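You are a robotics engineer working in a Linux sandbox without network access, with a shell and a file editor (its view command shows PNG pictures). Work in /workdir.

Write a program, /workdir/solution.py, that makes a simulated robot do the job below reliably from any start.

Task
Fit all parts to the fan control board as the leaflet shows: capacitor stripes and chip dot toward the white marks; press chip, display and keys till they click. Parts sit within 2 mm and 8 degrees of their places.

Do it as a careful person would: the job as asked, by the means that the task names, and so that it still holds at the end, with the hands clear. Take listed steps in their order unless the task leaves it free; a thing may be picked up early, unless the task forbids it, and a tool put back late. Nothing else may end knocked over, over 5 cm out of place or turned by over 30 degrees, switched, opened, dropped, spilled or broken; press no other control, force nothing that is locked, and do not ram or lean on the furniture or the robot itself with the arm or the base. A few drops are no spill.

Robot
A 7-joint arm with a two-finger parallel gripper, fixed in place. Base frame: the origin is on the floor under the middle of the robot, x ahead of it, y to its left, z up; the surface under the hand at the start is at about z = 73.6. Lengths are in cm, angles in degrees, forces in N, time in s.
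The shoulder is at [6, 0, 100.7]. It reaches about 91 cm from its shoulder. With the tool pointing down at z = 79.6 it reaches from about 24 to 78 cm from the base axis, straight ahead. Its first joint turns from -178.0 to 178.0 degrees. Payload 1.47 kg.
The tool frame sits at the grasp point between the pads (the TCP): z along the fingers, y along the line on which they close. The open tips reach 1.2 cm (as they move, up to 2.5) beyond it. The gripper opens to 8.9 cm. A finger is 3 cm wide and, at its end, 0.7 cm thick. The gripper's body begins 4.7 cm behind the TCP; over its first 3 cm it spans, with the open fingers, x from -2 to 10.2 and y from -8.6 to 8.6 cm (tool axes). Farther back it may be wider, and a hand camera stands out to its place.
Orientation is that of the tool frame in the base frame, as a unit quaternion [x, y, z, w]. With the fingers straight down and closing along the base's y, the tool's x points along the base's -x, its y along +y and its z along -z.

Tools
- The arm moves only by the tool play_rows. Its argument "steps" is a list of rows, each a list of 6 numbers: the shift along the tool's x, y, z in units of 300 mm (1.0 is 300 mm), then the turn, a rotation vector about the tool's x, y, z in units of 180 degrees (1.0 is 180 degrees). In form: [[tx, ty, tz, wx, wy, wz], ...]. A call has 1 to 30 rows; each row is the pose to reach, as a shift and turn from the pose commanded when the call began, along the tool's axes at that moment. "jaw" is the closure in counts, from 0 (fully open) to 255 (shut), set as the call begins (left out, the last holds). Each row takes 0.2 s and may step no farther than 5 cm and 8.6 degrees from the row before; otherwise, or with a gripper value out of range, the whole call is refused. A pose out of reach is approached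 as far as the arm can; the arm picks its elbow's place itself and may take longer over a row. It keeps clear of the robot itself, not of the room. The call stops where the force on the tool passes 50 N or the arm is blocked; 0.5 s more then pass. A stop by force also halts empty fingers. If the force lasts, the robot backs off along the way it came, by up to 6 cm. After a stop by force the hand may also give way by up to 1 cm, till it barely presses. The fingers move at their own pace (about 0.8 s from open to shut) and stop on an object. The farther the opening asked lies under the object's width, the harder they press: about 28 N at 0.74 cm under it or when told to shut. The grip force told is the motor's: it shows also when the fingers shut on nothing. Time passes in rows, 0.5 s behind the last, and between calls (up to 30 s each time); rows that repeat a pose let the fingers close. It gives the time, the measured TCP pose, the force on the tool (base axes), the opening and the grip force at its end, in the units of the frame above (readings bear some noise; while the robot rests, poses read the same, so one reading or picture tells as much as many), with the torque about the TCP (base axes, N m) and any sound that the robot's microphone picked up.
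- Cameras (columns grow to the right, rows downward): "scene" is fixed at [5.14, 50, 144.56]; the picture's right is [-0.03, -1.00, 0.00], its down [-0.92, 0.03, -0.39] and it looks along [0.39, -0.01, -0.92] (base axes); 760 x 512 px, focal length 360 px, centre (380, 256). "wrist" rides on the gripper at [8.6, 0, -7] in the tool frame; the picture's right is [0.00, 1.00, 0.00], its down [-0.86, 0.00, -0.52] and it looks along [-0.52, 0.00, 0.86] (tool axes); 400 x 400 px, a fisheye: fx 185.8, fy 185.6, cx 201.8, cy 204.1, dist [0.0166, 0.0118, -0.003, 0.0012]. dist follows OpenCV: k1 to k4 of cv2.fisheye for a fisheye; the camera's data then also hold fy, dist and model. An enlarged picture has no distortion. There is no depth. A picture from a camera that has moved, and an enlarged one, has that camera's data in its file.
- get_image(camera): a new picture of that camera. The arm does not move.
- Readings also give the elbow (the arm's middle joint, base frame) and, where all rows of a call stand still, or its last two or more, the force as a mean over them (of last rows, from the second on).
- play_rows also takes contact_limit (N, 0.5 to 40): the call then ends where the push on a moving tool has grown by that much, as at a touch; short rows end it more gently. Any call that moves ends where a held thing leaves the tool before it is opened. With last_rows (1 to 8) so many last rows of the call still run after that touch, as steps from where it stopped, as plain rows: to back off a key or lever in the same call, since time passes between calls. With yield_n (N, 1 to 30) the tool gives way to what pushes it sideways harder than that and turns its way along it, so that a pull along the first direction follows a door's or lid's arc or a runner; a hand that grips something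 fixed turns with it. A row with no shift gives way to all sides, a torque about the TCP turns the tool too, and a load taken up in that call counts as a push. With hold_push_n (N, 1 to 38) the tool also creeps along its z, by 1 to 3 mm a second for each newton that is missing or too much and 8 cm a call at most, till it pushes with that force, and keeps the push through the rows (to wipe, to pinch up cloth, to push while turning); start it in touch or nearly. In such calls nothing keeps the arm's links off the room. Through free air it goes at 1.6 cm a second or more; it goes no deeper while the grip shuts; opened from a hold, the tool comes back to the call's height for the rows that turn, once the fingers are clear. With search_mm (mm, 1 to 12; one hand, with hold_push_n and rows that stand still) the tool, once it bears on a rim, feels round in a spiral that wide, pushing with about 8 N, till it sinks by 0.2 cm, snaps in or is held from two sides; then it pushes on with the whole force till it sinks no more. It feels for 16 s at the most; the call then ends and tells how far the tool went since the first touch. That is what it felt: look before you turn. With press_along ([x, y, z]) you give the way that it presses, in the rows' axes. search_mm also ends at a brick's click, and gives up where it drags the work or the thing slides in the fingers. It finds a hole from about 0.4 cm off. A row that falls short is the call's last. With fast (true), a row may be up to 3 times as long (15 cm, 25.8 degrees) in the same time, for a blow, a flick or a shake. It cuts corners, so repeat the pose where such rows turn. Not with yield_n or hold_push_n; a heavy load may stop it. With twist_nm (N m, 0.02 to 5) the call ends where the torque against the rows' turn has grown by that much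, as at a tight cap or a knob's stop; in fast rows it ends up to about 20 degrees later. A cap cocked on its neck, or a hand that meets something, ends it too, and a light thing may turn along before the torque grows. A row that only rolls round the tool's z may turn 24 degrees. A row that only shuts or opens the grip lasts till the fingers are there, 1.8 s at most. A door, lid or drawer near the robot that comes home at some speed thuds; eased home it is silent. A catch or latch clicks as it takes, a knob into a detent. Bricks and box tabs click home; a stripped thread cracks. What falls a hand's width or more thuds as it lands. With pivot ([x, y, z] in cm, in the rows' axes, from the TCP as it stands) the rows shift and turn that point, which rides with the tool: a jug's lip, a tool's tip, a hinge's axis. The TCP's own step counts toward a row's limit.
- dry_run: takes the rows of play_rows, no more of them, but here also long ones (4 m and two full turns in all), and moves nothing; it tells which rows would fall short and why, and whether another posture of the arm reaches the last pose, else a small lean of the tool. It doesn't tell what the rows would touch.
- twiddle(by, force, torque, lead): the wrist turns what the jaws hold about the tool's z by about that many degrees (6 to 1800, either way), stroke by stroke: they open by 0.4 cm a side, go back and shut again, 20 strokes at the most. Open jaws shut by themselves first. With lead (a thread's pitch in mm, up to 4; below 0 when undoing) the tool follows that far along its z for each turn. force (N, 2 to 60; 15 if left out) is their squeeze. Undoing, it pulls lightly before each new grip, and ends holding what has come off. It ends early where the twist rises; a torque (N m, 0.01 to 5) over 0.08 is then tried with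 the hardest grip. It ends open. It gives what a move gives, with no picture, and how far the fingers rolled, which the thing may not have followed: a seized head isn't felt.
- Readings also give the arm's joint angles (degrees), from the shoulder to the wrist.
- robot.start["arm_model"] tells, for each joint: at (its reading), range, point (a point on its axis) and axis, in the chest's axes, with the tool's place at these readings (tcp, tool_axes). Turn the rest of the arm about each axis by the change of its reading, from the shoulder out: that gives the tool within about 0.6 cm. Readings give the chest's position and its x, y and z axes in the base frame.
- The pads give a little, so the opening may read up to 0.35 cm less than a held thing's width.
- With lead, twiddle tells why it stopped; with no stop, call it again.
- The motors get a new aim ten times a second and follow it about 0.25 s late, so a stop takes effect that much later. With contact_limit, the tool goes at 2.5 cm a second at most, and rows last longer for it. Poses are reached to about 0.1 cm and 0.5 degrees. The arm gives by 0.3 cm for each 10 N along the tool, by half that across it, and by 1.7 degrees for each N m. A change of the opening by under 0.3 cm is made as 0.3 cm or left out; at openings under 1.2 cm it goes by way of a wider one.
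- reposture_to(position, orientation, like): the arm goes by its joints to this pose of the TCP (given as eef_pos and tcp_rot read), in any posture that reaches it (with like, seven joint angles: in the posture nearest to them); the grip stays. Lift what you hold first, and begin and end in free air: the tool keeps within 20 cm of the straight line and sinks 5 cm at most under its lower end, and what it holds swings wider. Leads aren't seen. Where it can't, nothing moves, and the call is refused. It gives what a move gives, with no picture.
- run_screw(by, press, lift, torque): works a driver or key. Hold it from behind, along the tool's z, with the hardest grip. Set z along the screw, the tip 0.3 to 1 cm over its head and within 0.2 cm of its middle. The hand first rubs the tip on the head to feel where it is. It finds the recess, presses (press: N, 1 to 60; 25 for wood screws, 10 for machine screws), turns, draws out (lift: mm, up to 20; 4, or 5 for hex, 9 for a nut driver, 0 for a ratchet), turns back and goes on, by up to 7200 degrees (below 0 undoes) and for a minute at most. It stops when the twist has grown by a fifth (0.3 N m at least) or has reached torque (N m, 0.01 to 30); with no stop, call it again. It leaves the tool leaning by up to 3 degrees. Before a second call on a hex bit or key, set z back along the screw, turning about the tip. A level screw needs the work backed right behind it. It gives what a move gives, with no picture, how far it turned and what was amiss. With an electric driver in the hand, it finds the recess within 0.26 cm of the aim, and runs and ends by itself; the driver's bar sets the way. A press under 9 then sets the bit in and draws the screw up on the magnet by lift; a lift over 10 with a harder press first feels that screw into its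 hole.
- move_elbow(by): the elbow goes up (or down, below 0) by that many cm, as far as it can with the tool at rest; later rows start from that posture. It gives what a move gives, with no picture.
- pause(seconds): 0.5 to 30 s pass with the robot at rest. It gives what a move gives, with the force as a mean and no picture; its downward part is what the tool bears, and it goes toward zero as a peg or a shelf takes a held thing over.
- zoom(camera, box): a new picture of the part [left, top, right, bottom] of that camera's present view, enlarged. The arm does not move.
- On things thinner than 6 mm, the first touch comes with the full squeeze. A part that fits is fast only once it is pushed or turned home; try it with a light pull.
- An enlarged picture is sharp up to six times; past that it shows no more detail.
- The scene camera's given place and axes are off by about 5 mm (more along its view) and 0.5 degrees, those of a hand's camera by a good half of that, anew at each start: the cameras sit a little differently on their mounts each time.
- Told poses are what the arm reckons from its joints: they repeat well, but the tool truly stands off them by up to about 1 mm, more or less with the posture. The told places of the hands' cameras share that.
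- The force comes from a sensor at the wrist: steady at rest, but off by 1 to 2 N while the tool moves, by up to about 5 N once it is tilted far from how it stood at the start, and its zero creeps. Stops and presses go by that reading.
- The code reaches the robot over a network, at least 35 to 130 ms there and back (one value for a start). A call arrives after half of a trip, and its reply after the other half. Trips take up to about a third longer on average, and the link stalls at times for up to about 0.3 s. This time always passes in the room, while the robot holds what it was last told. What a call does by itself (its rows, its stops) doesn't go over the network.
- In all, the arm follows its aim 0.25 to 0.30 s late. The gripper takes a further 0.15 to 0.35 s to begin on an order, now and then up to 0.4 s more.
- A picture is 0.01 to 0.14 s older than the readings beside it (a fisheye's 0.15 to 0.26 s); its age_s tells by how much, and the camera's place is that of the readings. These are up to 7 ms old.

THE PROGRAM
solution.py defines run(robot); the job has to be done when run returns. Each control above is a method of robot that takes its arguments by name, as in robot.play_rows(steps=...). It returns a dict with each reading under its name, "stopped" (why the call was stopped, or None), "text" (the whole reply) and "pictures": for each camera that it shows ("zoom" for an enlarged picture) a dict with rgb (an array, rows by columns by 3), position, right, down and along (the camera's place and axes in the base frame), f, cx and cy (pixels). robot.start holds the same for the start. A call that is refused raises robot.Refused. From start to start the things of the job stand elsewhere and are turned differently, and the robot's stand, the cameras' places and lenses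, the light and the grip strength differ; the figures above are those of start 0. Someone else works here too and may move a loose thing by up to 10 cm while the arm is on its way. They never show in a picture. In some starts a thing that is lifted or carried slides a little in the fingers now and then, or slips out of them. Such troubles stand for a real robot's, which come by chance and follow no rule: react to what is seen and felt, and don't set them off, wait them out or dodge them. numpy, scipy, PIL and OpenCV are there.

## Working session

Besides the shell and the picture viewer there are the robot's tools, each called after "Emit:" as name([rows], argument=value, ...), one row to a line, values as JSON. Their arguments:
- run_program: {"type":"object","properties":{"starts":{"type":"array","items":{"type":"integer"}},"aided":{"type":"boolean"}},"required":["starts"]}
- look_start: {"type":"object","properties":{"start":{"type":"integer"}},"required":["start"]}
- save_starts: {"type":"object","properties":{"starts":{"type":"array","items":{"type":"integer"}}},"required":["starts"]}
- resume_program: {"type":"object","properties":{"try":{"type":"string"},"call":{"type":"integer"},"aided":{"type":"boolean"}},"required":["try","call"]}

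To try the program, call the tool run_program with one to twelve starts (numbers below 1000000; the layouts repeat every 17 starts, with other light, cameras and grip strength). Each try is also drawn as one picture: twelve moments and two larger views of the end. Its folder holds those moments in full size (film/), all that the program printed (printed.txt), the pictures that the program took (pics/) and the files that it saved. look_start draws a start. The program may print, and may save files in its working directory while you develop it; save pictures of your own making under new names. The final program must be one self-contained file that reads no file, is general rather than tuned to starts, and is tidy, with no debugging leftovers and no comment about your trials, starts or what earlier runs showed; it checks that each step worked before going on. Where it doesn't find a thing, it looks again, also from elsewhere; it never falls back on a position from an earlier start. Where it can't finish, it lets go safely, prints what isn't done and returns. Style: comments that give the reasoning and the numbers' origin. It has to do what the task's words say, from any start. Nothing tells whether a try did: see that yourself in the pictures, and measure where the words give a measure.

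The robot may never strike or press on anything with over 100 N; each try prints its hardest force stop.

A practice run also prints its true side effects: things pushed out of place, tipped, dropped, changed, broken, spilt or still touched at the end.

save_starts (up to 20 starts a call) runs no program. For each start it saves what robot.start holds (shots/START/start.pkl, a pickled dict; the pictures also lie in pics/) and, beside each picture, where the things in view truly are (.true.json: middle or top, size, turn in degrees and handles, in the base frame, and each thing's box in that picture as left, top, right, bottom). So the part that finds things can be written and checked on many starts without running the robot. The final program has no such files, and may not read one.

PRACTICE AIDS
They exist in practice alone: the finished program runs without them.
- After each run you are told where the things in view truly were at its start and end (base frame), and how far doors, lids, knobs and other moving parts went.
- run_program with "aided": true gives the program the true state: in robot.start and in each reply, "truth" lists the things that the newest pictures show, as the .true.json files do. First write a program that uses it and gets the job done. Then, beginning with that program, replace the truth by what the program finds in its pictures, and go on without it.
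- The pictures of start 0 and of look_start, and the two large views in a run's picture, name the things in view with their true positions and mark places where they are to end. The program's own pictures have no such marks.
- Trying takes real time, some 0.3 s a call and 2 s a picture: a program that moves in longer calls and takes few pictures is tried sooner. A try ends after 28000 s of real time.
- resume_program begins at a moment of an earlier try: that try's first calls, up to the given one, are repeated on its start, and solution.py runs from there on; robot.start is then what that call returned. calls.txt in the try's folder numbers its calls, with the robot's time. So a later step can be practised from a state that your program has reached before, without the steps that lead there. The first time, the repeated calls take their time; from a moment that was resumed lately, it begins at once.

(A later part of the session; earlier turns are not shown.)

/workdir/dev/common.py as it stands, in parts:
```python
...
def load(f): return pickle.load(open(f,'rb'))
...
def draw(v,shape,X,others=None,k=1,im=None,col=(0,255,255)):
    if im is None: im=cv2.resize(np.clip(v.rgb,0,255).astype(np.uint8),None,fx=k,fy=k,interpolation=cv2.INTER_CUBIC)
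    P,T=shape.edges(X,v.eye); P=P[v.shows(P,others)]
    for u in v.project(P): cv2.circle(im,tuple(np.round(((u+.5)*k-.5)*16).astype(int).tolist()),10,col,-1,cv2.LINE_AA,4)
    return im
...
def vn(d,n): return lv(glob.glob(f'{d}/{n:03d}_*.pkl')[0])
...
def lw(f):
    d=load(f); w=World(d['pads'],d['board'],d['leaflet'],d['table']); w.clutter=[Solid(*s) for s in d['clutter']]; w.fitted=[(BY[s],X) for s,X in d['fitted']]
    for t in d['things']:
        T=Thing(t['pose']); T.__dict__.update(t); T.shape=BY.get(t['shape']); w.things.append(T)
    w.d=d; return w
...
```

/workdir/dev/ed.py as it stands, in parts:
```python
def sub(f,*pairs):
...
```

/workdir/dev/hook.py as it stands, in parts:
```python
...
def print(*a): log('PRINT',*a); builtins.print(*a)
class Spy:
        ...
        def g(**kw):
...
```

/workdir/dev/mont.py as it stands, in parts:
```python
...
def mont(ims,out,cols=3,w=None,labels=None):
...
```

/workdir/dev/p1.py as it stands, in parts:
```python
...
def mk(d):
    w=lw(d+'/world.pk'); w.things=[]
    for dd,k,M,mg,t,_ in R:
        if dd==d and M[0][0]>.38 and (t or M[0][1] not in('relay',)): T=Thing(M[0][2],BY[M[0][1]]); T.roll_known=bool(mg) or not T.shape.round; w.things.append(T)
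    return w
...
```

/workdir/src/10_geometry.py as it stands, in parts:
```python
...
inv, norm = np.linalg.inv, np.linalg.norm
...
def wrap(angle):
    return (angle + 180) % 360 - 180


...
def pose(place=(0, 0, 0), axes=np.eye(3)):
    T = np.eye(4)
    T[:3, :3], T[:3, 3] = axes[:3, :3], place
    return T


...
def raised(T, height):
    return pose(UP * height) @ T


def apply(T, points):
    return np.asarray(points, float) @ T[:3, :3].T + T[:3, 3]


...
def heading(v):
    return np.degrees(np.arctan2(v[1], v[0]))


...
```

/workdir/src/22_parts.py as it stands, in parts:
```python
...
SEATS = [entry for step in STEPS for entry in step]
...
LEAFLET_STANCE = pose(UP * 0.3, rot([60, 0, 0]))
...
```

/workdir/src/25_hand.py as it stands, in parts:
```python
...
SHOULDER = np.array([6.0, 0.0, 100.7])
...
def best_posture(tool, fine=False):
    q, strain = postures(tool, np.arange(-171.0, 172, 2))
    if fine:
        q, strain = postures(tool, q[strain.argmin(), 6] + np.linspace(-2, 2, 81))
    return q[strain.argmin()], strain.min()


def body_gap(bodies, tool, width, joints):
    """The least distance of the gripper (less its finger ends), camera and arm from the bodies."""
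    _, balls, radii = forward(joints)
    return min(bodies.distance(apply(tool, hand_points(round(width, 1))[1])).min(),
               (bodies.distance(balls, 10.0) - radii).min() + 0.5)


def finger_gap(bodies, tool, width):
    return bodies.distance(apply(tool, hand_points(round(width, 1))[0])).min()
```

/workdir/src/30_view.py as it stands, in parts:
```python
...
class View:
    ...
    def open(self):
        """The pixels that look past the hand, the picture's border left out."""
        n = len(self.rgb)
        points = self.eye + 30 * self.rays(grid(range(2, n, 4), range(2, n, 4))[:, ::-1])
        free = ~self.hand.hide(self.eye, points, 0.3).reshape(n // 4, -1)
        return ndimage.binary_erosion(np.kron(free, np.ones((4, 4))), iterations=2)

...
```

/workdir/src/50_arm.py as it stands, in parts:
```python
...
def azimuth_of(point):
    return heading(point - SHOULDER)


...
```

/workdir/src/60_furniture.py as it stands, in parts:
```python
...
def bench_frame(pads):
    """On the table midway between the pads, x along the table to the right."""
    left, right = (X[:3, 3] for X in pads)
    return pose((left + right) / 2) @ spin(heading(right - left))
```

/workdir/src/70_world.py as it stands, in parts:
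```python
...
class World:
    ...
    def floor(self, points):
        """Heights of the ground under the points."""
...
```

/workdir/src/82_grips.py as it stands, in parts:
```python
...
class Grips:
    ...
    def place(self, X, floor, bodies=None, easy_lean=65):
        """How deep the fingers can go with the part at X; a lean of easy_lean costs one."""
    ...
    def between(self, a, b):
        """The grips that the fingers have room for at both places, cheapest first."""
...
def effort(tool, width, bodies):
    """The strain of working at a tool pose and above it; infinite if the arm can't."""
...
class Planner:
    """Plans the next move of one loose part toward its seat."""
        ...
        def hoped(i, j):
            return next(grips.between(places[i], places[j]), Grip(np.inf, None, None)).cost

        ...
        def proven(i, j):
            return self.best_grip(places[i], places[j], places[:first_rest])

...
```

```bash
cd /workdir; cat build.py dev/common.py dev/hook.py dev/ed.py dev/t10.py dev/p1.py dev/r9.py dev/mont.py; ls runs | head -80; df -h . | tail -1
```

```text
#!/usr/bin/env python3
"""build.py [dev files...]: concatenates src into solution.py, then any dev files."""
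import glob,sys
text=''.join(open(f).read() for f in sorted(glob.glob('/workdir/src/*.py')))
for f in sys.argv[1:]: text+='\n\n'+open('/workdir/dev/'+f+'.py').read()
open('/workdir/solution.py','w').write(text)
compile(text,'solution.py','exec'); print(len(text.splitlines()),'lines')
import sys,glob,pickle,time,os,json
os.environ["OMP_NUM_THREADS"]=os.environ["OPENBLAS_NUM_THREADS"]="1"
sys.path.insert(0,'/workdir/dev')
from mont import mont
import numpy as np, cv2
from collections import namedtuple
from functools import cached_property, lru_cache
from itertools import product
from scipy import ndimage
from scipy.optimize import least_squares
from scipy.spatial import ConvexHull
from scipy.spatial.transform import Rotation
np.set_printoptions(precision=3,suppress=True,linewidth=160)
for _f in sorted(glob.glob('/workdir/src/*.py')): exec(compile(open(_f).read(),_f,'exec'))
def load(f): return pickle.load(open(f,'rb'))
def mkview(p,X=np.eye(4)):
    return View(p['rgb'].astype(np.float32),p,camera_pose(p)@X,Bodies([(p['T'],sum(hand_solids(p['width'])[:2],[]))]))
def draw(v,shape,X,others=None,k=1,im=None,col=(0,255,255)):
    if im is None: im=cv2.resize(np.clip(v.rgb,0,255).astype(np.uint8),None,fx=k,fy=k,interpolation=cv2.INTER_CUBIC)
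    P,T=shape.edges(X,v.eye); P=P[v.shows(P,others)]
    for u in v.project(P): cv2.circle(im,tuple(np.round(((u+.5)*k-.5)*16).astype(int).tolist()),10,col,-1,cv2.LINE_AA,4)
    return im
def lv(f):
    p=load(f); p['rgb']=cv2.imdecode(np.frombuffer(p['png'],np.uint8),1)
    v=View(p['rgb']*p['gains'],p,camera_pose(p)@p['error'],Bodies([(p['T'],sum(hand_solids(p['width'])[:2],[]))])); v.n=int(os.path.basename(f)[:3]); v.tool=p['T']; return v
def vn(d,n): return lv(glob.glob(f'{d}/{n:03d}_*.pkl')[0])
BY={s.name:s for s in PARTS}
def lw(f):
    d=load(f); w=World(d['pads'],d['board'],d['leaflet'],d['table']); w.clutter=[Solid(*s) for s in d['clutter']]; w.fitted=[(BY[s],X) for s,X in d['fitted']]
    for t in d['things']:
        T=Thing(t['pose']); T.__dict__.update(t); T.shape=BY.get(t['shape']); w.things.append(T)
    w.d=d; return w
NM={'round buzzer':BUZZER,'terminal strip':TERMINAL,'blue relay':RELAY,'small purple capacitor':PURPLE,'tall brown capacitor':BROWN,'copper choke':CHOKE,'yellow filter capacitor':YELLOW,'grey motor capacitor':GREY,'finned board cooler':COOLER,'small transformer':TRANSFORMER,'long chip':CHIP,'two-digit display':DISPLAY,'cream key cap':WHITE_KEY,'red key cap':RED_KEY}
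from multiprocessing import Pool
cv2.setNumThreads(1)
def u8(a): return np.clip(a,0,255).astype(np.uint8)
# ---- dev hook
import builtins, pickle, time, traceback, sys
np.set_printoptions(precision=2,suppress=True,linewidth=200)
_t0=time.time(); _S=dict(clock=0,n=0,calls=0,truth={},tag='')
def log(*a):
    with open('log.txt','a') as f: builtins.print(f"[{_S['calls']} {_S['clock']:.0f}s/{time.time()-_t0:.0f} v{_S['n']}]",*[round(float(x),2) if isinstance(x,(float,np.floating)) else x for x in a],file=f)
def print(*a): log('PRINT',*a); builtins.print(*a)
class Spy:
    def __init__(s,r): s._r=r; s.start=r.start; s.Refused=r.Refused
    def __getattr__(s,k):
        f=getattr(s._r,k)
        def g(**kw):
            _S['calls']+=1
            try: r=f(**kw)
            except s.Refused as e: log('REFUSED',k,e,np.array(kw.get('like',[])),np.array(kw.get('position',[]))); raise
            _S['clock']=r.get('clock',_S['clock'])
            if r.get('truth'): _S['truth']=r['truth']
            if k=='reposture_to' and np.abs(np.array(r['joint angles'])-kw['like']).max()>6: log('POSTURE',np.array(kw['like']),r['joint angles'])
            if r.get('heard') or (r.get('stopped') and 'as much as was asked' not in r['stopped']): log('   ',k,'heard',r.get('heard'),'stopped',r.get('stopped'))
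            return r
        return g
_zoom=Eyes.zoom
def _z(self,c):
    v=_zoom(self,c); p={k:x for k,x in v.lens.items() if k!='rgb'}; fr=sys._getframe(1)
    while fr.f_code.co_name in('z','look','<listcomp>','<genexpr>'): fr=fr.f_back
    p.update(png=cv2.imencode('.png',v.lens['rgb'])[1].tobytes(),T=self.arm.tool,width=self.arm.width,q=self.arm.joints,error=self.error,gains=self.gains.copy(),truth=_S['truth'],tag=_S['tag'])
    pickle.dump(p,open(f"{_S['n']:03d}_{fr.f_code.co_name}.pkl",'wb')); v.n=_S['n']; _S['n']+=1; return v
Eyes.zoom=_z
def dump_world(w,name,**more):
    pickle.dump(dict(pads=w.pads,board=w.board,leaflet=w.leaflet,table=w.table,clutter=[tuple(s) for s in w.clutter],fitted=[(s.name,X) for s,X in w.fitted],things=[dict(t.__dict__,shape=t.shape and t.shape.name) for t in w.things],**more),open(name+'.pk','wb'))
_adj=adjust_camera
def adjust_camera(s,b):
    e,B=_adj(s,b)
    log('camera',e[:3,3],rotvec(e),'board',B[:3,3],heading(B[:3,0]),'holes',[len(x[1]) for x in s],'miss',np.array([np.median(norm(to_pixels(v.lens,apply(inv(v.camera@e)@B,h))-p,axis=1))/v.scale(B[:3,3]) for v,p,h in s if len(p)]))
    return e,B
def sub(f,*pairs):
    import glob
    f=glob.glob('/workdir/src/'+f+'*')[0] if f[0].isdigit() else '/workdir/'+f
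    s=open(f).read()
    for a,b in zip(pairs[::2],pairs[1::2]):
        if '...>' in a:
            h,t=a.split('...>'); assert s.count(h)==1,(f,h,s.count(h)); i=s.index(h); j=s.index(t,i+len(h))+len(t) if t else len(s); s=s[:i]+b+s[j:]
        else:
            assert s.count(a)==1,(f,a,s.count(a)); s=s.replace(a,b)
    open(f,'w').write(s)
def run(robot):
    robot=Spy(robot)
    try:
        arm=Arm(robot); eyes=Eyes(arm); L=Lookout(arm,eyes)
        for _ in range(3):
            try:
                L.find_furniture(); w=L.world; L.calibrate(); break
            except Trouble as e: log('trouble',e)
        T={}
        z0=Eyes.zoom
        def z(self,c):
            v=z0(self,c)
            for t in _S['truth']: T[t['name'],tuple(np.round(t['centre']))]=t
            return v
        Eyes.zoom=z
        wide=L.wide_views(azimuth_of(w.board[:3,3])+np.array([-30,5,40])); w.clutter=find_clutter(wide,w)
        views=L.scan(0)
        sl=[1,1,.01,.01,.01,3]
        w.pads=[refine(PAD,X,views,sl,reach=.4) for X in w.pads]; w.leaflet=refine(LEAFLET,w.leaflet,views,sl,reach=.6); w.set_height(w.table[2,3])
        w.things=find_patches(views,w,False); log('patches',len(w.things))
        todo=[t for t in w.things if abs(apply(inv(bench_frame(w.pads)),t.centre)[0])<52][:23]; groups={}
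        dump_world(w,'world',truth=list(T.values()),groups=groups)
        while todo:
            t=min(todo,key=lambda t:norm(t.centre-arm.tip)); near=[o for o in todo if o is not t and norm(o.centre-t.centre)<6]
            try: vs=L.close_views(t,near)
            except Trouble as e: log('trouble',e); todo.remove(t); continue
            for o,v in vs.items():
                if o is t or len(v)==3: todo.remove(o); groups[w.things.index(o)]=[x.n for x in v]
            log(t.centre,len(near),[len(v) for v in vs.values()],[int(angle_between(v.eye-t.centre,UP)) for v in vs[t]])
        dump_world(w,'world',truth=list(T.values()),groups=groups)
    except Exception: log(traceback.format_exc())
from common import *
R=load('id1.pk')
def mk(d):
    w=lw(d+'/world.pk'); w.things=[]
    for dd,k,M,mg,t,_ in R:
        if dd==d and M[0][0]>.38 and (t or M[0][1] not in('relay',)): T=Thing(M[0][2],BY[M[0][1]]); T.roll_known=bool(mg) or not T.shape.round; w.things.append(T)
    return w
def job(d):
    w=mk(d); out=[d]; T0=time.time()
    for shape,seat in SEATS:
        c=sorted([t for t in w.things if t.shape is shape],key=lambda t:t.pose[2,2]); s=''
        if c:
            t=c[0]; t0=time.time(); s=f"  {shape.name[:6]} r{norm((t.centre-SHOULDER)[:2]):.0f} t{angle_between(t.pose[:3,2],UP):.0f}:"; hard=False
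            for _ in range(4):
                try: P=Planner(w,t,seat); g,X=P.plan()
                except Trouble as e: s+=' FAIL'; hard=True; break
                tool=t.pose@g.tool; s+=f" [c{g.cost:.1f} w{g.width:.1f} lean{angle_between(tool[:3,2],-UP):.0f}/{angle_between(((pose() if X is None else X)@g.tool)[:3,2],-UP):.0f} st{best_posture(tool)[1]:.1f} tip{apply(g.tool,UP*tip_reach(g.width)).round(1)}]"
                hard|=g.cost>4 or X is not None
                if X is None: break
                t.pose=X; t.roll_known=True
            w.things.remove(t)
            if hard or len(sys.argv)>2: out.append(s+f' {time.time()-t0:.1f}s')
        w.fitted.append((shape,pose(seat)))
    return '\n'.join(out)+f'\n  total {time.time()-T0:.0f}s'
if __name__=='__main__':
    for s in Pool(2).imap(job,[f[:-9] for f in sorted(glob.glob('../runs/'+sys.argv[1]+'/world.pk')) if any(r[0]==f[:-9] for r in R)]): print(s)
from common import *
def job(d):
    w=lw(d+'/world.pk'); out=[]; scr=w.screens()
    for k,g in sorted(w.d['groups'].items()):
        if not g: continue
        p=w.things[k]; vs=[vn(d,n) for n in g]; t0=time.time()
        T=[t for t in w.d['truth'] if t['name'] in NM and norm((p.centre-t['centre'])[:2])<1.5]
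        fl=[(h,bool(abs(h-w.table[2,3]-1.4)<.1)) for h in np.unique(w.floor(p.cells))]
        M=identify(vs,p.cells,fl,scr,PARTS)
        out.append((d,k,[(m.score,m.shape and m.shape.name,m.pose) for m in M],M[0].roll_known,T[0] if T else None,time.time()-t0))
    return out
if __name__=='__main__':
    R=sum(Pool(2).map(job,[f[:-9] for f in sorted(glob.glob('../runs/'+sys.argv[1]+'/world.pk'))]),[]); pickle.dump(R,open('id1.pk','wb'))
import sys,glob,pickle,cv2,numpy as np
def mont(ims,out,cols=3,w=None,labels=None):
    if w: ims=[cv2.resize(i,(w,int(i.shape[0]*w/i.shape[1])),interpolation=cv2.INTER_AREA if w<i.shape[1] else cv2.INTER_CUBIC) for i in ims]
    H=max(i.shape[0] for i in ims); W=max(i.shape[1] for i in ims)
    rows=(len(ims)+cols-1)//cols
    M=np.zeros((rows*H,cols*W,3),np.uint8)
    for k,i in enumerate(ims):
        i=i.copy()
        if labels:
            cv2.putText(i,labels[k],(3,14),0,0.45,(0,0,0),3); cv2.putText(i,labels[k],(3,14),0,0.45,(255,255,0),1)
        M[k//cols*H:k//cols*H+i.shape[0],k%cols*W:k%cols*W+i.shape[1]]=i
    cv2.imwrite(out,M[:,:,::-1])
if __name__=='__main__':
    cols=int(sys.argv[1]); w=int(sys.argv[2]); fs=sys.argv[3:]
    def rgb(p): return p['rgb'] if 'rgb' in p else cv2.imdecode(np.frombuffer(p['png'],np.uint8),1)
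    ims=[rgb(pickle.load(open(f,'rb'))) if f.endswith('pkl') else cv2.imread(f)[:,:,::-1] for f in fs]
    mont(ims,'/workdir/v/a.png',cols,w,[f.split('/')[-1][:-4] for f in fs])
002_start0
003_start3
005_start14
005_start9
006_start9
007_start9
008_start9
009_start9
010_start9
011_start9
012_start0
012_start1
012_start10
012_start11
012_start12
012_start2
012_start3
012_start4
012_start5
012_start6
012_start7
012_start8
013_start0
013_start4
013_start7
013_start9
014_start0
014_start20
014_start21
014_start22
014_start24
014_start25
014_start27
014_start28
014_start29
014_start31
014_start32
014_start33
015_start24
016_start1
016_start13
016_start2
016_start22
016_start25
016_start26
016_start33
016_start6
017_start13
/dev/vda        252G  3.4G   78G   5% /
```

```bash
cd /workdir/dev; python3 - <<'E'
from ed import sub
sub('82','heappush(queue, (cost + 1 + hoped(way[-1], j), False, (*way, j)))','heappush(queue, (cost + TRANSFER + hoped(way[-1], j), False, (*way, j)))',
'(sum(1 + proven(*leg).cost for leg in legs), True, way)','(sum(TRANSFER + proven(*leg).cost for leg in legs), True, way)',
'Grip = namedtuple','TRANSFER = 2.0     # cost of picking a part up once more\nGrip = namedtuple')
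E
python3 - <<'E'
import pickle
R=pickle.load(open('/workdir/dev/id1.pk','rb')); print(sorted({r[0] for r in R}))
E
time python3 p1.py '01[46]*' | cut -c1-260
```

```text
['../runs/014_start0', '../runs/014_start20', '../runs/014_start21', '../runs/014_start24', '../runs/014_start27', '../runs/014_start28', '../runs/014_start29', '../runs/014_start31', '../runs/014_start32', '../runs/016_start1', '../runs/016_start2', '../runs/016_start22', '../runs/016_start25', '../runs/016_start26', '../runs/016_start33']
../runs/014_start0
  chip r57 t0: [c4.6 w1.4 lean5/5 st0.0 tip[-0.6  0.   0.3]] 0.1s
  brown  r66 t90: [c4.4 w1.6 lean55/35 st0.2 tip[ 0.1 -0.5  1.5]] 0.1s
  choke r79 t90: FAIL 0.2s
  yellow r49 t90: [c0.8 w2.6 lean0/0 st0.1 tip[-0.  -0.3  0.9]] [c3.1 w2.6 lean65/25 st0.1 tip[0.  0.9 0.8]] 0.2s
  grey c r62 t90: [c5.1 w3.2 lean30/60 st0.0 tip[-0.   0.1  2.3]] 0.1s
  total 4s
../runs/014_start20
  brown  r47 t90: [c1.0 w1.6 lean0/0 st0.0 tip[-0.1 -0.6  1.6]] [c3.7 w1.6 lean65/25 st0.1 tip[0.1 0.7 0.8]] 0.2s
  choke r85 t90: FAIL 0.3s
  yellow r80 t90: FAIL 0.2s
  grey c r60 t90: [c0.7 w3.2 lean0/0 st0.0 tip[ 0.  -0.3  0.9]] [c2.7 w3.2 lean60/30 st0.1 tip[0.  0.7 1.3]] 0.2s
  total 5s
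../runs/014_start21
  choke r83 t90: FAIL 0.2s
  yellow r82 t180: [c6.3 w1.1 lean40/40 st0.3 tip[ 0.3  0.  -0.6]] [c1.6 w1.1 lean40/50 st0.0 tip[0.1 0.  0.8]] [c2.4 w1.1 lean65/25 st0.1 tip[ 0.3 -0.   1. ]] 0.4s
  total 4s
../runs/014_start24
  yellow r60 t90: [c0.8 w2.6 lean0/0 st0.0 tip[-0.  -0.3  0.9]] [c3.3 w2.6 lean65/25 st0.0 tip[0.  0.9 0.8]] 0.2s
  grey c r83 t90: [c2.1 w3.2 lean35/35 st0.6 tip[0.  0.4 1.3]] [c2.7 w3.2 lean60/30 st0.1 tip[0.  0.7 1.3]] 0.2s
  cooler r69 t90: [c0.7 w2.3 lean5/5 st0.1 tip[-0.  -0.1  1.2]] [c2.8 w2.3 lean60/30 st0.0 tip[-0.   0.6  1.7]] 0.2s
  total 3s
../runs/014_start27
  chip r60 t0: FAIL 0.0s
  brown  r42 t90: [c1.0 w1.6 lean0/0 st0.0 tip[0.2 0.6 1.3]] [c3.8 w1.6 lean65/25 st0.1 tip[-0.2 -0.7  1.4]] 0.2s
  choke r77 t90: [c2.6 w1.5 lean15/15 st0.3 tip[ 0.   0.1 -0.3]] [c4.4 w1.5 lean60/30 st0.0 tip[-0.1 -0.7  1. ]] 0.2s
  yellow r83 t90: FAIL 0.1s
  total 4s
../runs/014_start28
  buzzer r79 t0: [c2.1 w1.7 lean30/1 st0.0 tip[0.  1.1 1.1]] [c1.5 w1.7 lean26/5 st0.0 tip[ 0.  -0.3  0.3]] 0.4s
  choke r72 t90: [c1.8 w1.5 lean5/5 st0.3 tip[0.1 0.4 0.3]] [c5.1 w1.5 lean65/25 st0.1 tip[-0.1 -0.7  1.1]] 0.2s
  yellow r79 t90: FAIL 0.2s
  grey c r50 t90: [c0.8 w3.2 lean5/5 st0.0 tip[ 0.  -0.3  0.9]] [c2.9 w3.2 lean60/30 st0.2 tip[0.  0.7 1.3]] 0.2s
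  cooler r41 t90: [c4.2 w2.3 lean55/35 st1.1 tip[-0.   0.5  2. ]] 0.1s
  total 4s
../runs/014_start29
  buzzer r67 t4: [c1.5 w1.7 lean9/26 st0.1 tip[ 0.  -0.3  0.3]] [c1.6 w1.7 lean26/5 st0.0 tip[ 0.  -0.3  0.3]] 0.3s
  brown  r58 t90: [c3.8 w3.1 lean10/5 st0.0 tip[0.2 0.4 1. ]] [c3.8 w1.6 lean65/25 st0.1 tip[ 0.1 -0.7  1.4]] 0.2s
  choke r66 t90: [c7.0 w1.5 lean55/35 st0.2 tip[-0.5 -0.6  1. ]] 0.1s
  grey c r51 t90: [c0.7 w3.2 lean0/0 st0.0 tip[-0.  -0.3  1.2]] [c2.7 w3.2 lean60/30 st0.0 tip[0.  0.7 1.3]] 0.2s
  cooler r68 t90: [c0.7 w2.3 lean0/0 st0.1 tip[-0.  -0.2  1.2]] [c2.7 w2.3 lean65/25 st0.2 tip[0.  0.7 1.3]] 0.2s
  total 5s
../runs/014_start31
  brown  r43 t93: [c3.1 w1.6 lean32/55 st0.1 tip[-0.2 -0.2  1.1]] [c3.0 w1.6 lean25/65 st0.0 tip[0.7 0.4 1.8]] [c3.6 w1.6 lean60/30 st0.1 tip[0.6 0.3 1.2]] 0.6s
  choke r61 t90: [c1.1 w1.5 lean0/0 st0.0 tip[0.2 0.6 1. ]] [c4.2 w1.5 lean60/30 st0.2 tip[-0.2 -0.7  1. ]] 0.2s
  total 4s
../runs/014_start32
  buzzer r82 t31: FAIL 0.5s
  brown  r45 t90: [c4.3 w1.6 lean60/30 st0.2 tip[ 0.2 -0.6  1.8]] 0.1s
  choke r80 t90: [c3.0 w1.5 lean25/25 st0.2 tip[-0.  -0.1  1.9]] [c5.1 w1.5 lean65/25 st0.1 tip[-0.1 -0.7  1.1]] 0.3s
  yellow r63 t90: [c3.2 w2.6 lean55/35 st0.5 tip[0.  0.8 0.8]] [c1.7 w1.1 lean35/55 st0.1 tip[0.1 0.  0.8]] [c2.4 w1.1 lean65/25 st0.1 tip[ 0.3 -0.   1. ]] 0.4s
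  grey c r81 t90: FAIL 0.2s
  total 4s
../runs/016_start1
  choke r71 t90: [c1.4 w1.5 lean0/0 st0.2 tip[0.  0.5 1. ]] [c5.0 w1.5 lean65/25 st0.1 tip[-0.  -0.8  1.1]] 0.2s
  grey c r65 t90: [c0.7 w3.2 lean0/0 st0.0 tip[-0.  -0.3  1.2]] [c2.9 w3.2 lean60/30 st0.1 tip[0.  0.7 1.3]] 0.2s
  total 3s
../runs/016_start2
  buzzer r71 t32: [c1.4 w1.7 lean9/5 st0.3 tip[0.  0.3 0.2]] [c1.6 w1.7 lean26/5 st0.0 tip[ 0.  -0.3  0.3]] 0.4s
  brown  r70 t90: [c4.1 w1.6 lean25/65 st0.2 tip[-0.  -0.   0.9]] [c3.1 w1.6 lean35/55 st0.0 tip[0.1 0.6 1.5]] [c3.8 w1.6 lean65/25 st0.3 tip[0.2 0.7 0.8]] 0.7s
  choke r74 t90: [c1.6 w1.5 lean10/10 st0.3 tip[0.  0.3 1. ]] [c4.3 w1.5 lean60/30 st0.2 tip[-0.1 -0.7  1. ]] 0.2s
  yellow r55 t90: [c0.8 w2.6 lean0/0 st0.1 tip[-0.  -0.4  0.9]] [c3.0 w2.6 lean65/25 st0.0 tip[0.  0.9 0.8]] 0.2s
  total 4s
../runs/016_start22
  buzzer r68 t4: [c1.3 w1.7 lean6/21 st0.1 tip[0.  0.2 0.2]] [c1.6 w1.7 lean26/5 st0.0 tip[0.  0.3 0.3]] 0.3s
  brown  r37 t90: [c1.0 w1.6 lean0/0 st0.1 tip[0.1 0.6 1.3]] [c3.8 w1.6 lean65/25 st0.2 tip[-0.1 -0.7  1.4]] 0.2s
  choke r45 t90: [c5.0 w1.5 lean60/30 st0.2 tip[ 0.2 -0.7  1. ]] 0.1s
  yellow r74 t90: FAIL 0.1s
  cooler r67 t90: [c0.7 w2.3 lean0/0 st0.1 tip[-0.  -0.2  1.2]] [c2.7 w2.3 lean60/30 st0.1 tip[0.  0.6 1.2]] 0.2s
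  total 4s
../runs/016_start25
  brown  r37 t90: [c3.5 w1.6 lean65/25 st0.3 tip[-0.5 -0.6  1.8]] [c3.0 w1.6 lean35/55 st0.0 tip[0.6 0.1 1.5]] [c3.7 w1.6 lean65/25 st0.1 tip[0.7 0.2 0.8]] 0.8s
  choke r75 t90: [c2.4 w1.5 lean15/15 st0.4 tip[-0.1  0.   1.3]] [c4.3 w1.5 lean60/30 st0.0 tip[ 0.7 -0.1  1. ]] 0.2s
  yellow r56 t90: FAIL 0.1s
  grey c r75 t90: [c1.0 w3.2 lean20/20 st0.0 tip[-0.  -0.   1.2]] [c2.8 w3.2 lean60/30 st0.1 tip[0.  0.7 1.3]] 0.2s
  total 5s
../runs/016_start26
  choke r51 t90: [c1.4 w1.5 lean0/0 st0.0 tip[0.4 0.3 1.6]] [c4.2 w1.5 lean60/30 st0.1 tip[-0.5 -0.5  1. ]] 0.2s
  total 3s
../runs/016_start33
  brown  r26 t90: [c1.5 w1.6 lean10/10 st0.2 tip[0.1 0.3 1.1]] [c3.8 w1.6 lean65/25 st0.1 tip[-0.2 -0.7  1.4]] 0.2s
  choke r56 t90: [c1.3 w1.5 lean0/0 st0.0 tip[-0.5  0.   1. ]] [c4.3 w1.5 lean60/30 st0.0 tip[ 0.7 -0.   1. ]] 0.2s
  yellow r43 t91: FAIL 0.1s
  total 4s
real	0m32.070s
user	0m59.636s
sys	0m0.927s
```

View /workdir/start0/pics/000_scene.png

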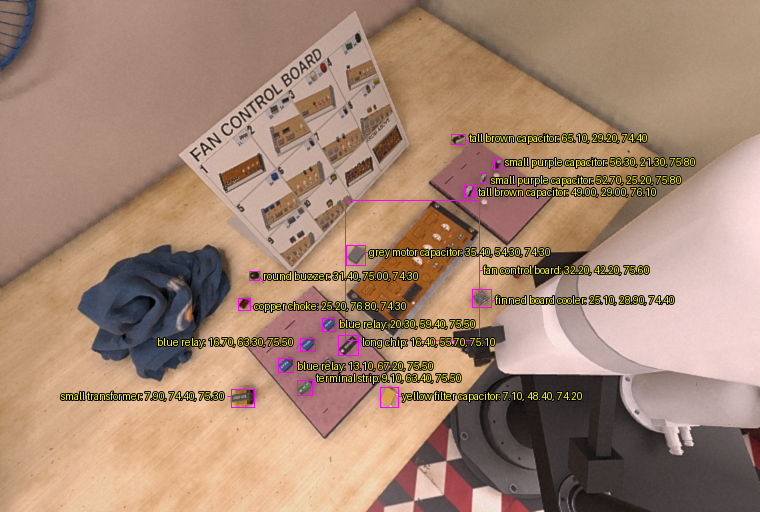

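```bash
cd /workdir/dev; cat > p2.py <<'E'
from p1 import *
cases=[('014_start0','choke'),('014_start20','choke'),('014_start20','yellow capacitor'),('014_start21','choke'),('014_start27','chip'),('014_start27','yellow capacitor'),('014_start28','yellow capacitor'),('014_start32','buzzer'),('014_start32','grey capacitor'),('016_start22','yellow capacitor'),('016_start25','yellow capacitor'),('016_start33','yellow capacitor')]
from collections import Counter
ims=[]
for d,n in cases:
    d='../runs/'+d; w=mk(d); t=[t for t in w.things if t.shape.name==n][0]
    for shape,seat in SEATS:
        if shape is t.shape: break
        w.fitted.append((shape,pose(seat))); w.things=[x for x in w.things if x.shape is not shape]
    P=Planner(w,t,seat); g=P.grips
    start=g.place(t.pose,w.floor(t.centre)[0],P.bodies); C=Counter()
    for grip in g.between(start,start):
        T=t.pose@grip.tool; why='ok'
        for k,TT in enumerate((T,raised(T,HOVER))):
            q,s=best_posture(TT)
            if np.isinf(s): why=f'reach{k}';break
            if body_gap(P.bodies,TT,grip.width+.7,q)<.4: why=f'body{k}';break
            if finger_gap(P.bodies,TT,grip.width+.7)<-.05: why=f'fing{k}';break
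        if why=='ok' and np.isinf(effort(T,grip.width,P.bodies)): why='jump'
        C[why]+=1
    b=apply(inv(bench_frame(w.pads)),t.centre); l=apply(inv(w.leaflet@inv(LEAFLET_STANCE)),t.centre)
    print(d[-11:],n,'r',norm((t.centre-SHOULDER)[:2]).round(),'bench',b.round(1),'leaf',l.round(1),'yaw vs radial',round(wrap(heading(t.pose[:3,2])-azimuth_of(t.centre))),dict(C),len(P.free_spots))
    k=[r[1] for r in R if r[0]==d and r[2][0][1]==n][0]; v=vn(d,lw(d+'/world.pk').d['groups'][k][0]); ims.append(draw(v,t.shape,t.pose))
mont(ims,'../v/a.png',6,250)
E
python3 p2.py
```

```text
/014_start0 choke r 79.0 bench [-30.   18.    0.7] leaf [-31.7   2.7   0.7] yaw vs radial -103 {'reach0': 60} 10
014_start20 choke r 85.0 bench [-25.6  22.9   0.7] leaf [-27.1   6.5   0.7] yaw vs radial -94 {'reach0': 64} 10
014_start20 yellow capacitor r 80.0 bench [-28.8  15.7   0.7] leaf [-30.6  -0.6   0.7] yaw vs radial -66 {'reach0': 60} 10
014_start21 choke r 83.0 bench [-39.4   4.1   0.8] leaf [-35.4 -14.2   0.8] yaw vs radial -90 {'reach0': 66} 10
014_start27 chip r 60.0 bench [-21.1  -2.8   1.4] leaf [-20.8 -18.2   1.4] yaw vs radial -157 {} 10
014_start27 yellow capacitor r 83.0 bench [-33.9  16.7   0.6] leaf [-31.5   2.5   0.6] yaw vs radial -118 {'reach0': 56} 10
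014_start28 yellow capacitor r 79.0 bench [-44.2  -2.6   0.8] leaf [-53.2 -12.    0.8] yaw vs radial -73 {'reach0': 60} 10
014_start32 buzzer r 82.0 bench [-30.9  17.3   0.9] leaf [-34.5   1.6   0.9] yaw vs radial 82 {'reach0': 288} 10
014_start32 grey capacitor r 81.0 bench [33.2 16.6  0.8] leaf [29.6  1.7  0.8] yaw vs radial -71 {'reach0': 54} 10
016_start22 yellow capacitor r 74.0 bench [-43.5   5.9   0.6] leaf [-48.5  -7.1   0.6] yaw vs radial 77 {'reach0': 56} 10
016_start25 yellow capacitor r 56.0 bench [-15.8  -7.    0.6] leaf [-20.5 -23.3   0.6] yaw vs radial 9 {} 10
016_start33 yellow capacitor r 43.0 bench [-21.1 -12.9   0.8] leaf [-24.7 -29.6   0.8] yaw vs radial 72 {'ok': 30, 'body0': 4} 10
```

View /workdir/v/a.png

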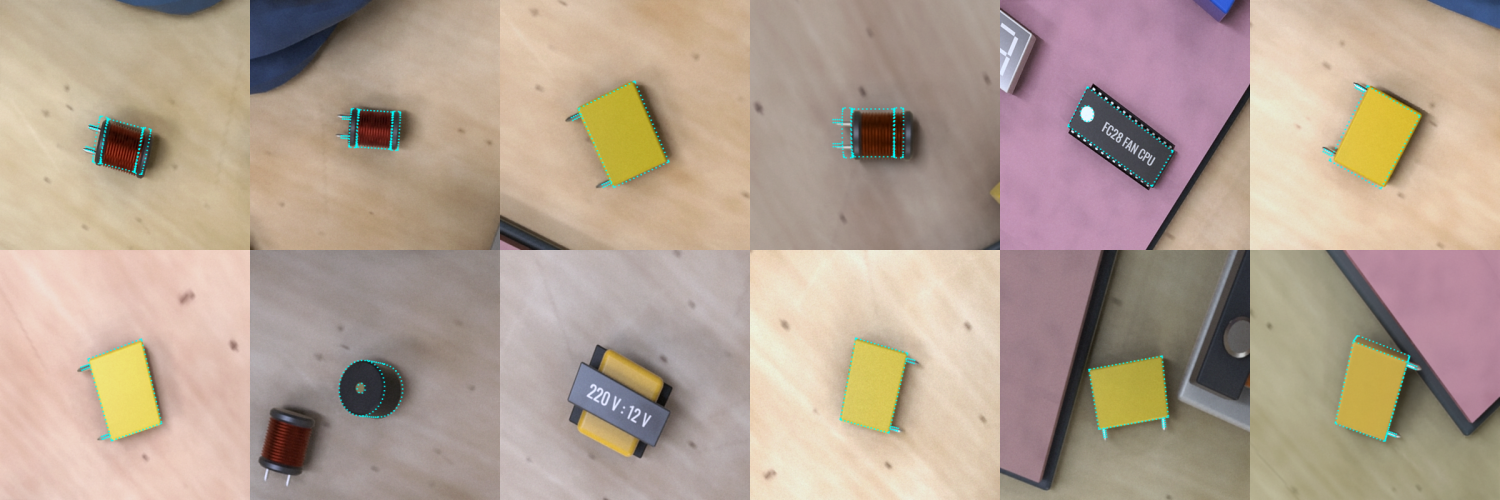

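```bash
cd /workdir/dev; cat base2.py t7.py t8.py t9.py | cut -c1-240; tail -40 ../runs/010_start9/log.txt | cut -c1-250; tail -30 ../runs/011_start9/log.txt | cut -c1-250
```

```text
def tip(w): return float(np.interp(w,[0,1.2,2.4,3.4,4.4,8.87],[2.44,2.52,2.54,2.5,2.41,1.2]))
def jaw(w): return int(np.clip(round(255*(1-w/8.87)),0,255))
def Z(a): return rot([0,0,a])
B=pose([40.62,5.9,76.3],Z(-9.55))
def grip(ang,tipz,w,lean=0,x=0): return pose([0,0,tipz],Z(ang)@DOWN@rot([0,lean,0]))@pose([-x,0,-tip(w)])
def up(T,h): return pose([0,0,h])@T
def tr(pic,name,near):
    t=[t for t in pic['truth'] or [] if name in t['name']]
    if t: t=min(t,key=lambda t:np.linalg.norm(t['centre']-near)); print('  truth',t['name'],t['centre'],t['yaw'],t['tilt'],'board',np.round(app(inv(B),t['centre']),2))
def snd(r): return {k:v for k,v in brief(r).items() if k not in('stopped','clock','moment') and not k.startswith('stopped in')}
def best(X,Y,ang,tipz,w):
    return min((grip(ang+k,tipz,w) for k in(0,180)),key=lambda G:max(abs(to_polar(X@G)[5]),abs(to_polar(Y@G)[5])))
def pick(a,X,G,w,name,under=.3):
    a.go(up(X@G,9),jaw=jaw(w+1)); a.line(up(X@G,2)); a.line(X@G,step=.6,hold=2)
    r=a.shift([0,0,0],jaw=jaw(w-under)); print('grip',snd(r)); r=a.shift([0,0,1],step=.25); print('lift',snd(r)); a.shift([0,0,8],hold=2)
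    tr(a.zoom_at(app(a.T,[0,0,2.3]),5,name),name,a.T[:3,3])
def run(robot):
    a=Arm(robot)
    z0=a.T[2,3]
    for k in range(10):
        r=a.shift([0,0,-.13],hold=2); print('  press',round(a.T[2,3]-z0,2),snd(r))
        if r['wrist_force'][2]>22: break
    tr(a.zoom_at(app(a.T,[0,0,2.5]),4,'in'),'yellow',a.T[:3,3])
import os
def run(robot):
    t0=time.time(); a=Arm(robot); print(time.time(),os.getpid(),os.cpu_count(),robot.start['joint angles'])
    pickle.dump({k:v for k,v in robot.start.items()},open('start.pk','wb'))
    c=to_polar(a.T); print(c)
    T=from_polar([c[0],40,112,0,-25,0])
    try:
        r=a.take(robot.reposture_to(position=T[:3,3].tolist(),orientation=Rot.from_matrix(T[:3,:3]).as_quat().tolist(),like=[c[0],-25,0,120,0,60,0])); print(r['text'])
    except robot.Refused as e: print('refused',e); a.go(T)
    for az in (-40,-10,20,50,80,110)[::1 if c[0]<35 else -1]:
        r=a.go(from_polar([az,42,108,0,-35,0]),hold=2); print(az,r['joint angles'],r['clock'],time.time()-t0)
        a.zoom([50,0,350,300],'wide')
        for x in (100,195):
            for y in (60,155): a.zoom([x,y,x+105,y+105],'tile')
    print(time.time())
def run(robot):
    robot=Spy(robot)
    try:
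        arm=Arm(robot); eyes=Eyes(arm); L=Lookout(arm,eyes)
        L.find_furniture(); w=L.world; log('board',w.board[:3,3])
        L.calibrate(); log('gains',eyes.gains)
        T={}
        z0=Eyes.zoom
        def z(self,c):
            v=z0(self,c)
            for t in _S['truth']: T[t['name'],tuple(np.round(t['centre']))]=t
            return v
        Eyes.zoom=z
        views=L.scan(0); Eyes.zoom=z0
        sl=[1,1,.01,.01,.01,3]
        w.pads=[refine(PAD,X,views,sl,reach=.4) for X in w.pads]; w.leaflet=refine(LEAFLET,w.leaflet,views,sl,reach=.6)
        dump_world(w,'world',truth=list(T.values())); log('scanned',[t['name'] for t in T.values()])
    except Exception: log(traceback.format_exc())
at {'eef_pos': [34.29, 31.16, 77.67], 'wrist_force': [0.2, -1.1, 0.8], 'width': 2.48, 'grip_force': 0.1} stopped in row 6: the force on the tool changed by as much as was asked; the commanded pose now lies on the row's line, as far along as the tool 
grip {'eef_pos': [34.28, 31.19, 77.72], 'wrist_force': [0.0, -1.2, 2.4], 'mean force': [0.08, -0.94, 1.36], 'width': 1.6, 'grip_force': 18.3}
lift {'eef_pos': [34.26, 31.2, 78.61], 'wrist_force': [0.1, -0.7, -0.2], 'width': 1.6, 'grip_force': 18.2}
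STOP stopped in row 5: the held thing left the tool; the commanded pose is now the measured one
  truth tall brown capacitor [38.8, 23.3, 75.3] -15.0 90 board [-4.68 16.86 -1.  ]
STOP stopped in row 8: the force on the tool changed by as much as was asked; the commanded pose now lies on the row's line, as far along as the tool got
put brown [0.03 0.01 0.44] {'eef_pos': [34.19, 31.36, 78.04], 'wrist_force': [-0.4, -1.0, 1.1], 'width': 1.16, 'grip_force': 0.1} [46.7, 17.4, 13.4, 130.8, -44.4, 50.4, -40.7]
  truth tall brown capacitor [37.0, 23.8, 75.3] 165.0 90 board [-6.54 17.05 -1.  ]
  truth tall brown capacitor [37.0, 23.8, 75.3] 165.0 90 board [-6.54 17.05 -1.  ]
at {'eef_pos': [35.49, 30.02, 78.38], 'wrist_force': [0.1, -0.6, 0.2], 'mean force': [0.09, -0.6, 0.06], 'width': 2.69, 'grip_force': 0.1} None [36.4, 10.3, 9.0, 139.3, -3.8, 30.4, 3.4]
grip {'eef_pos': [35.49, 30.02, 78.39], 'wrist_force': [0.1, -0.6, 0.2], 'mean force': [0.15, -0.61, 0.13], 'width': 1.16, 'grip_force': 0.1}
lift {'eef_pos': [35.49, 30.03, 79.45], 'wrist_force': [0.1, -0.9, 0.2], 'width': 1.16, 'grip_force': 0.0}
  truth tall brown capacitor [37.0, 23.8, 75.3] 165.0 90 board [-6.54 17.05 -1.  ]
put brown [ 0.1   0.   -0.41] {'eef_pos': [40.98, 5.67, 79.82], 'wrist_force': [0.1, -0.7, -0.1], 'width': 1.16, 'grip_force': 0.0} [17.2, -2.7, -8.1, 152.4, -1.1, 30.2, 19.8]
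  truth tall brown capacitor [37.0, 23.8, 75.3] 165.0 90 board [-6.54 17.05 -1.  ]
  truth tall brown capacitor [37.0, 23.8, 75.3] 165.0 90 board [-6.54 17.05 -1.  ]
==== cooler
at {'eef_pos': [40.87, -36.94, 75.83], 'wrist_force': [0.2, -0.6, 0.1], 'mean force': [0.09, -0.64, 0.07], 'width': 3.26, 'grip_force': 0.1} None [-18.9, 29.7, -28.0, 119.1, 22.6, 36.2, -2.1]
grip {'eef_pos': [40.88, -36.95, 75.84], 'wrist_force': [0.0, -0.6, 0.1], 'mean force': [0.11, -0.62, 0.09], 'width': 1.87, 'grip_force': 0.2}
lift {'eef_pos': [40.92, -37.0, 76.81], 'wrist_force': [0.3, -0.6, -0.2], 'width': 1.87, 'grip_force': 0.2}
  truth finned board cooler [39.0, -45.1, 73.9] -152.0 90 board [  6.86 -50.56  -2.4 ]
STOP stopped in row 12: the force on the tool changed by as much as was asked; the commanded pose now lies on the row's line, as far along as the tool got
put cooler [ 0.04 -0.02 -0.15] {'eef_pos': [35.54, 29.97, 77.04], 'wrist_force': [0.0, -0.8, 0.6], 'width': 1.87, 'grip_force': 0.1} [28.5, 12.8, 16.2, 139.3, -6.9, 28.4, -85.2]
  truth finned board cooler [39.0, -45.1, 73.9] -152.0 90 board [  6.86 -50.56  -2.4 ]
  truth finned board cooler [39.0, -45.1, 73.9] -152.0 90 board [  6.86 -50.56  -2.4 ]
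at {'eef_pos': [34.19, 31.32, 77.21], 'wrist_force': [0.2, -0.6, -0.2], 'mean force': [0.34, -0.6, -0.25], 'width': 3.37, 'grip_force': 0.1} None [54.7, 35.8, 19.4, 117.1, -60.4, 83.1, 158.5]
grip {'eef_pos': [34.19, 31.31, 77.22], 'wrist_force': [0.3, -0.5, -0.2], 'mean force': [0.28, -0.6, -0.18], 'width': 1.97, 'grip_force': 0.0}
lift {'eef_pos': [34.19, 31.31, 78.18], 'wrist_force': [0.1, -0.8, -0.3], 'width': 1.97, 'grip_force': 0.0}
  truth finned board cooler [39.0, -45.1, 73.9] -152.0 90 board [  6.86 -50.56  -2.4 ]
STOP stopped in row 12: the force on the tool changed by as much as was asked; the commanded pose now lies on the row's line, as far along as the tool got
put cooler [ 0.04  0.01 -0.16] {'eef_pos': [34.2, 31.37, 77.44], 'wrist_force': [0.0, -0.6, 0.2], 'width': 1.97, 'grip_force': 0.1} [31.6, 20.6, 29.1, 129.9, -50.6, 54.0, -36.1]
  truth finned board cooler [39.0, -45.1, 73.9] -152.0 90 board [  6.86 -50.56  -2.4 ]
  truth finned board cooler [39.0, -45.1, 73.9] -152.0 90 board [  6.86 -50.56  -2.4 ]
at {'eef_pos': [35.52, 30.05, 78.33], 'wrist_force': [0.2, -0.6, -0.4], 'mean force': [0.08, -0.55, -0.46], 'width': 2.55, 'grip_force': 0.0} None [21.8, 11.3, 23.1, 139.0, -9.1, 30.9, 7.3]
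grip {'eef_pos': [35.52, 30.05, 78.33], 'wrist_force': [0.1, -0.6, -0.4], 'mean force': [0.14, -0.58, -0.43], 'width': 1.16, 'grip_force': 0.2}
lift {'eef_pos': [35.52, 30.04, 79.37], 'wrist_force': [0.4, -0.7, -0.4], 'width': 1.16, 'grip_force': 0.0}
  truth finned board cooler [39.0, -45.1, 73.9] -152.0 90 board [  6.86 -50.56  -2.4 ]
put cooler [-0.11  0.04 -0.58] {'eef_pos': [46.83, 8.5, 79.55], 'wrist_force': [0.1, -0.8, -0.2], 'width': 1.16, 'grip_force': 0.0} [2.9, 8.0, 8.6, 139.7, -1.6, 32.4, 22.3]
  truth finned board cooler [39.0, -45.1, 73.9] -152.0 90 board [  6.86 -50.56  -2.4 ]
  truth finned board cooler [39.0, -45.1, 73.9] -152.0 90 board [  6.86 -50.56  -2.4 ]
  press -0.01 {'eef_pos': [33.94, 31.52, 78.26], 'wrist_force': [0.5, -0.1, 2.8], 'mean force': [0.46, -0.16, 2.7], 'width': 2.58, 'grip_force': 18.3}
  press -0.02 {'eef_pos': [33.95, 31.53, 78.25], 'wrist_force': [-1.8, -1.0, 7.9], 'mean force': [-1.68, -0.91, 7.45], 'width': 2.58, 'grip_force': 17.8}
  press -0.06 {'eef_pos': [33.97, 31.57, 78.21], 'wrist_force': [-0.8, -1.9, 9.6], 'mean force': [-0.92, -1.93, 9.45], 'width': 2.58, 'grip_force': 18.3}
  press -0.09 {'eef_pos': [33.99, 31.6, 78.18], 'wrist_force': [-2.6, -2.4, 12.5], 'mean force': [-2.69, -2.43, 12.62], 'width': 2.58, 'grip_force': 18.0}
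  press -0.1 {'eef_pos': [33.98, 31.62, 78.17], 'wrist_force': [-0.8, -2.7, 14.3], 'mean force': [-0.81, -2.83, 14.15], 'width': 2.58, 'grip_force': 18.2}
  press -0.1 {'eef_pos': [33.98, 31.63, 78.17], 'wrist_force': [-2.3, -2.9, 16.6], 'mean force': [-2.42, -2.98, 16.71], 'width': 2.58, 'grip_force': 18.4}
  press -0.13 {'eef_pos': [33.97, 31.67, 78.14], 'wrist_force': [-3.1, -3.5, 18.9], 'mean force': [-3.15, -3.48, 18.74], 'width': 2.58, 'grip_force': 18.4}
  press -0.22 {'eef_pos': [33.88, 31.8, 78.05], 'wrist_force': [-3.9, -2.8, 19.4], 'mean force': [-3.87, -3.16, 19.86], 'width': 2.58, 'grip_force': 18.6}
  press -0.37 {'eef_pos': [33.86, 31.85, 77.9], 'wrist_force': [-5.1, -1.5, 19.1], 'mean force': [-5.35, -1.81, 19.48], 'width': 2.58, 'grip_force': 16.1}
  press -0.49 {'eef_pos': [33.85, 31.91, 77.78], 'wrist_force': [-4.1, -0.7, 19.7], 'mean force': [-4.25, -0.79, 19.81], 'width': 2.58, 'grip_force': 16.3}
  truth yellow filter capacitor [35.4, 30.3, 75.7] 45.0 11 board [-9.2 23.2 -0.6]
```

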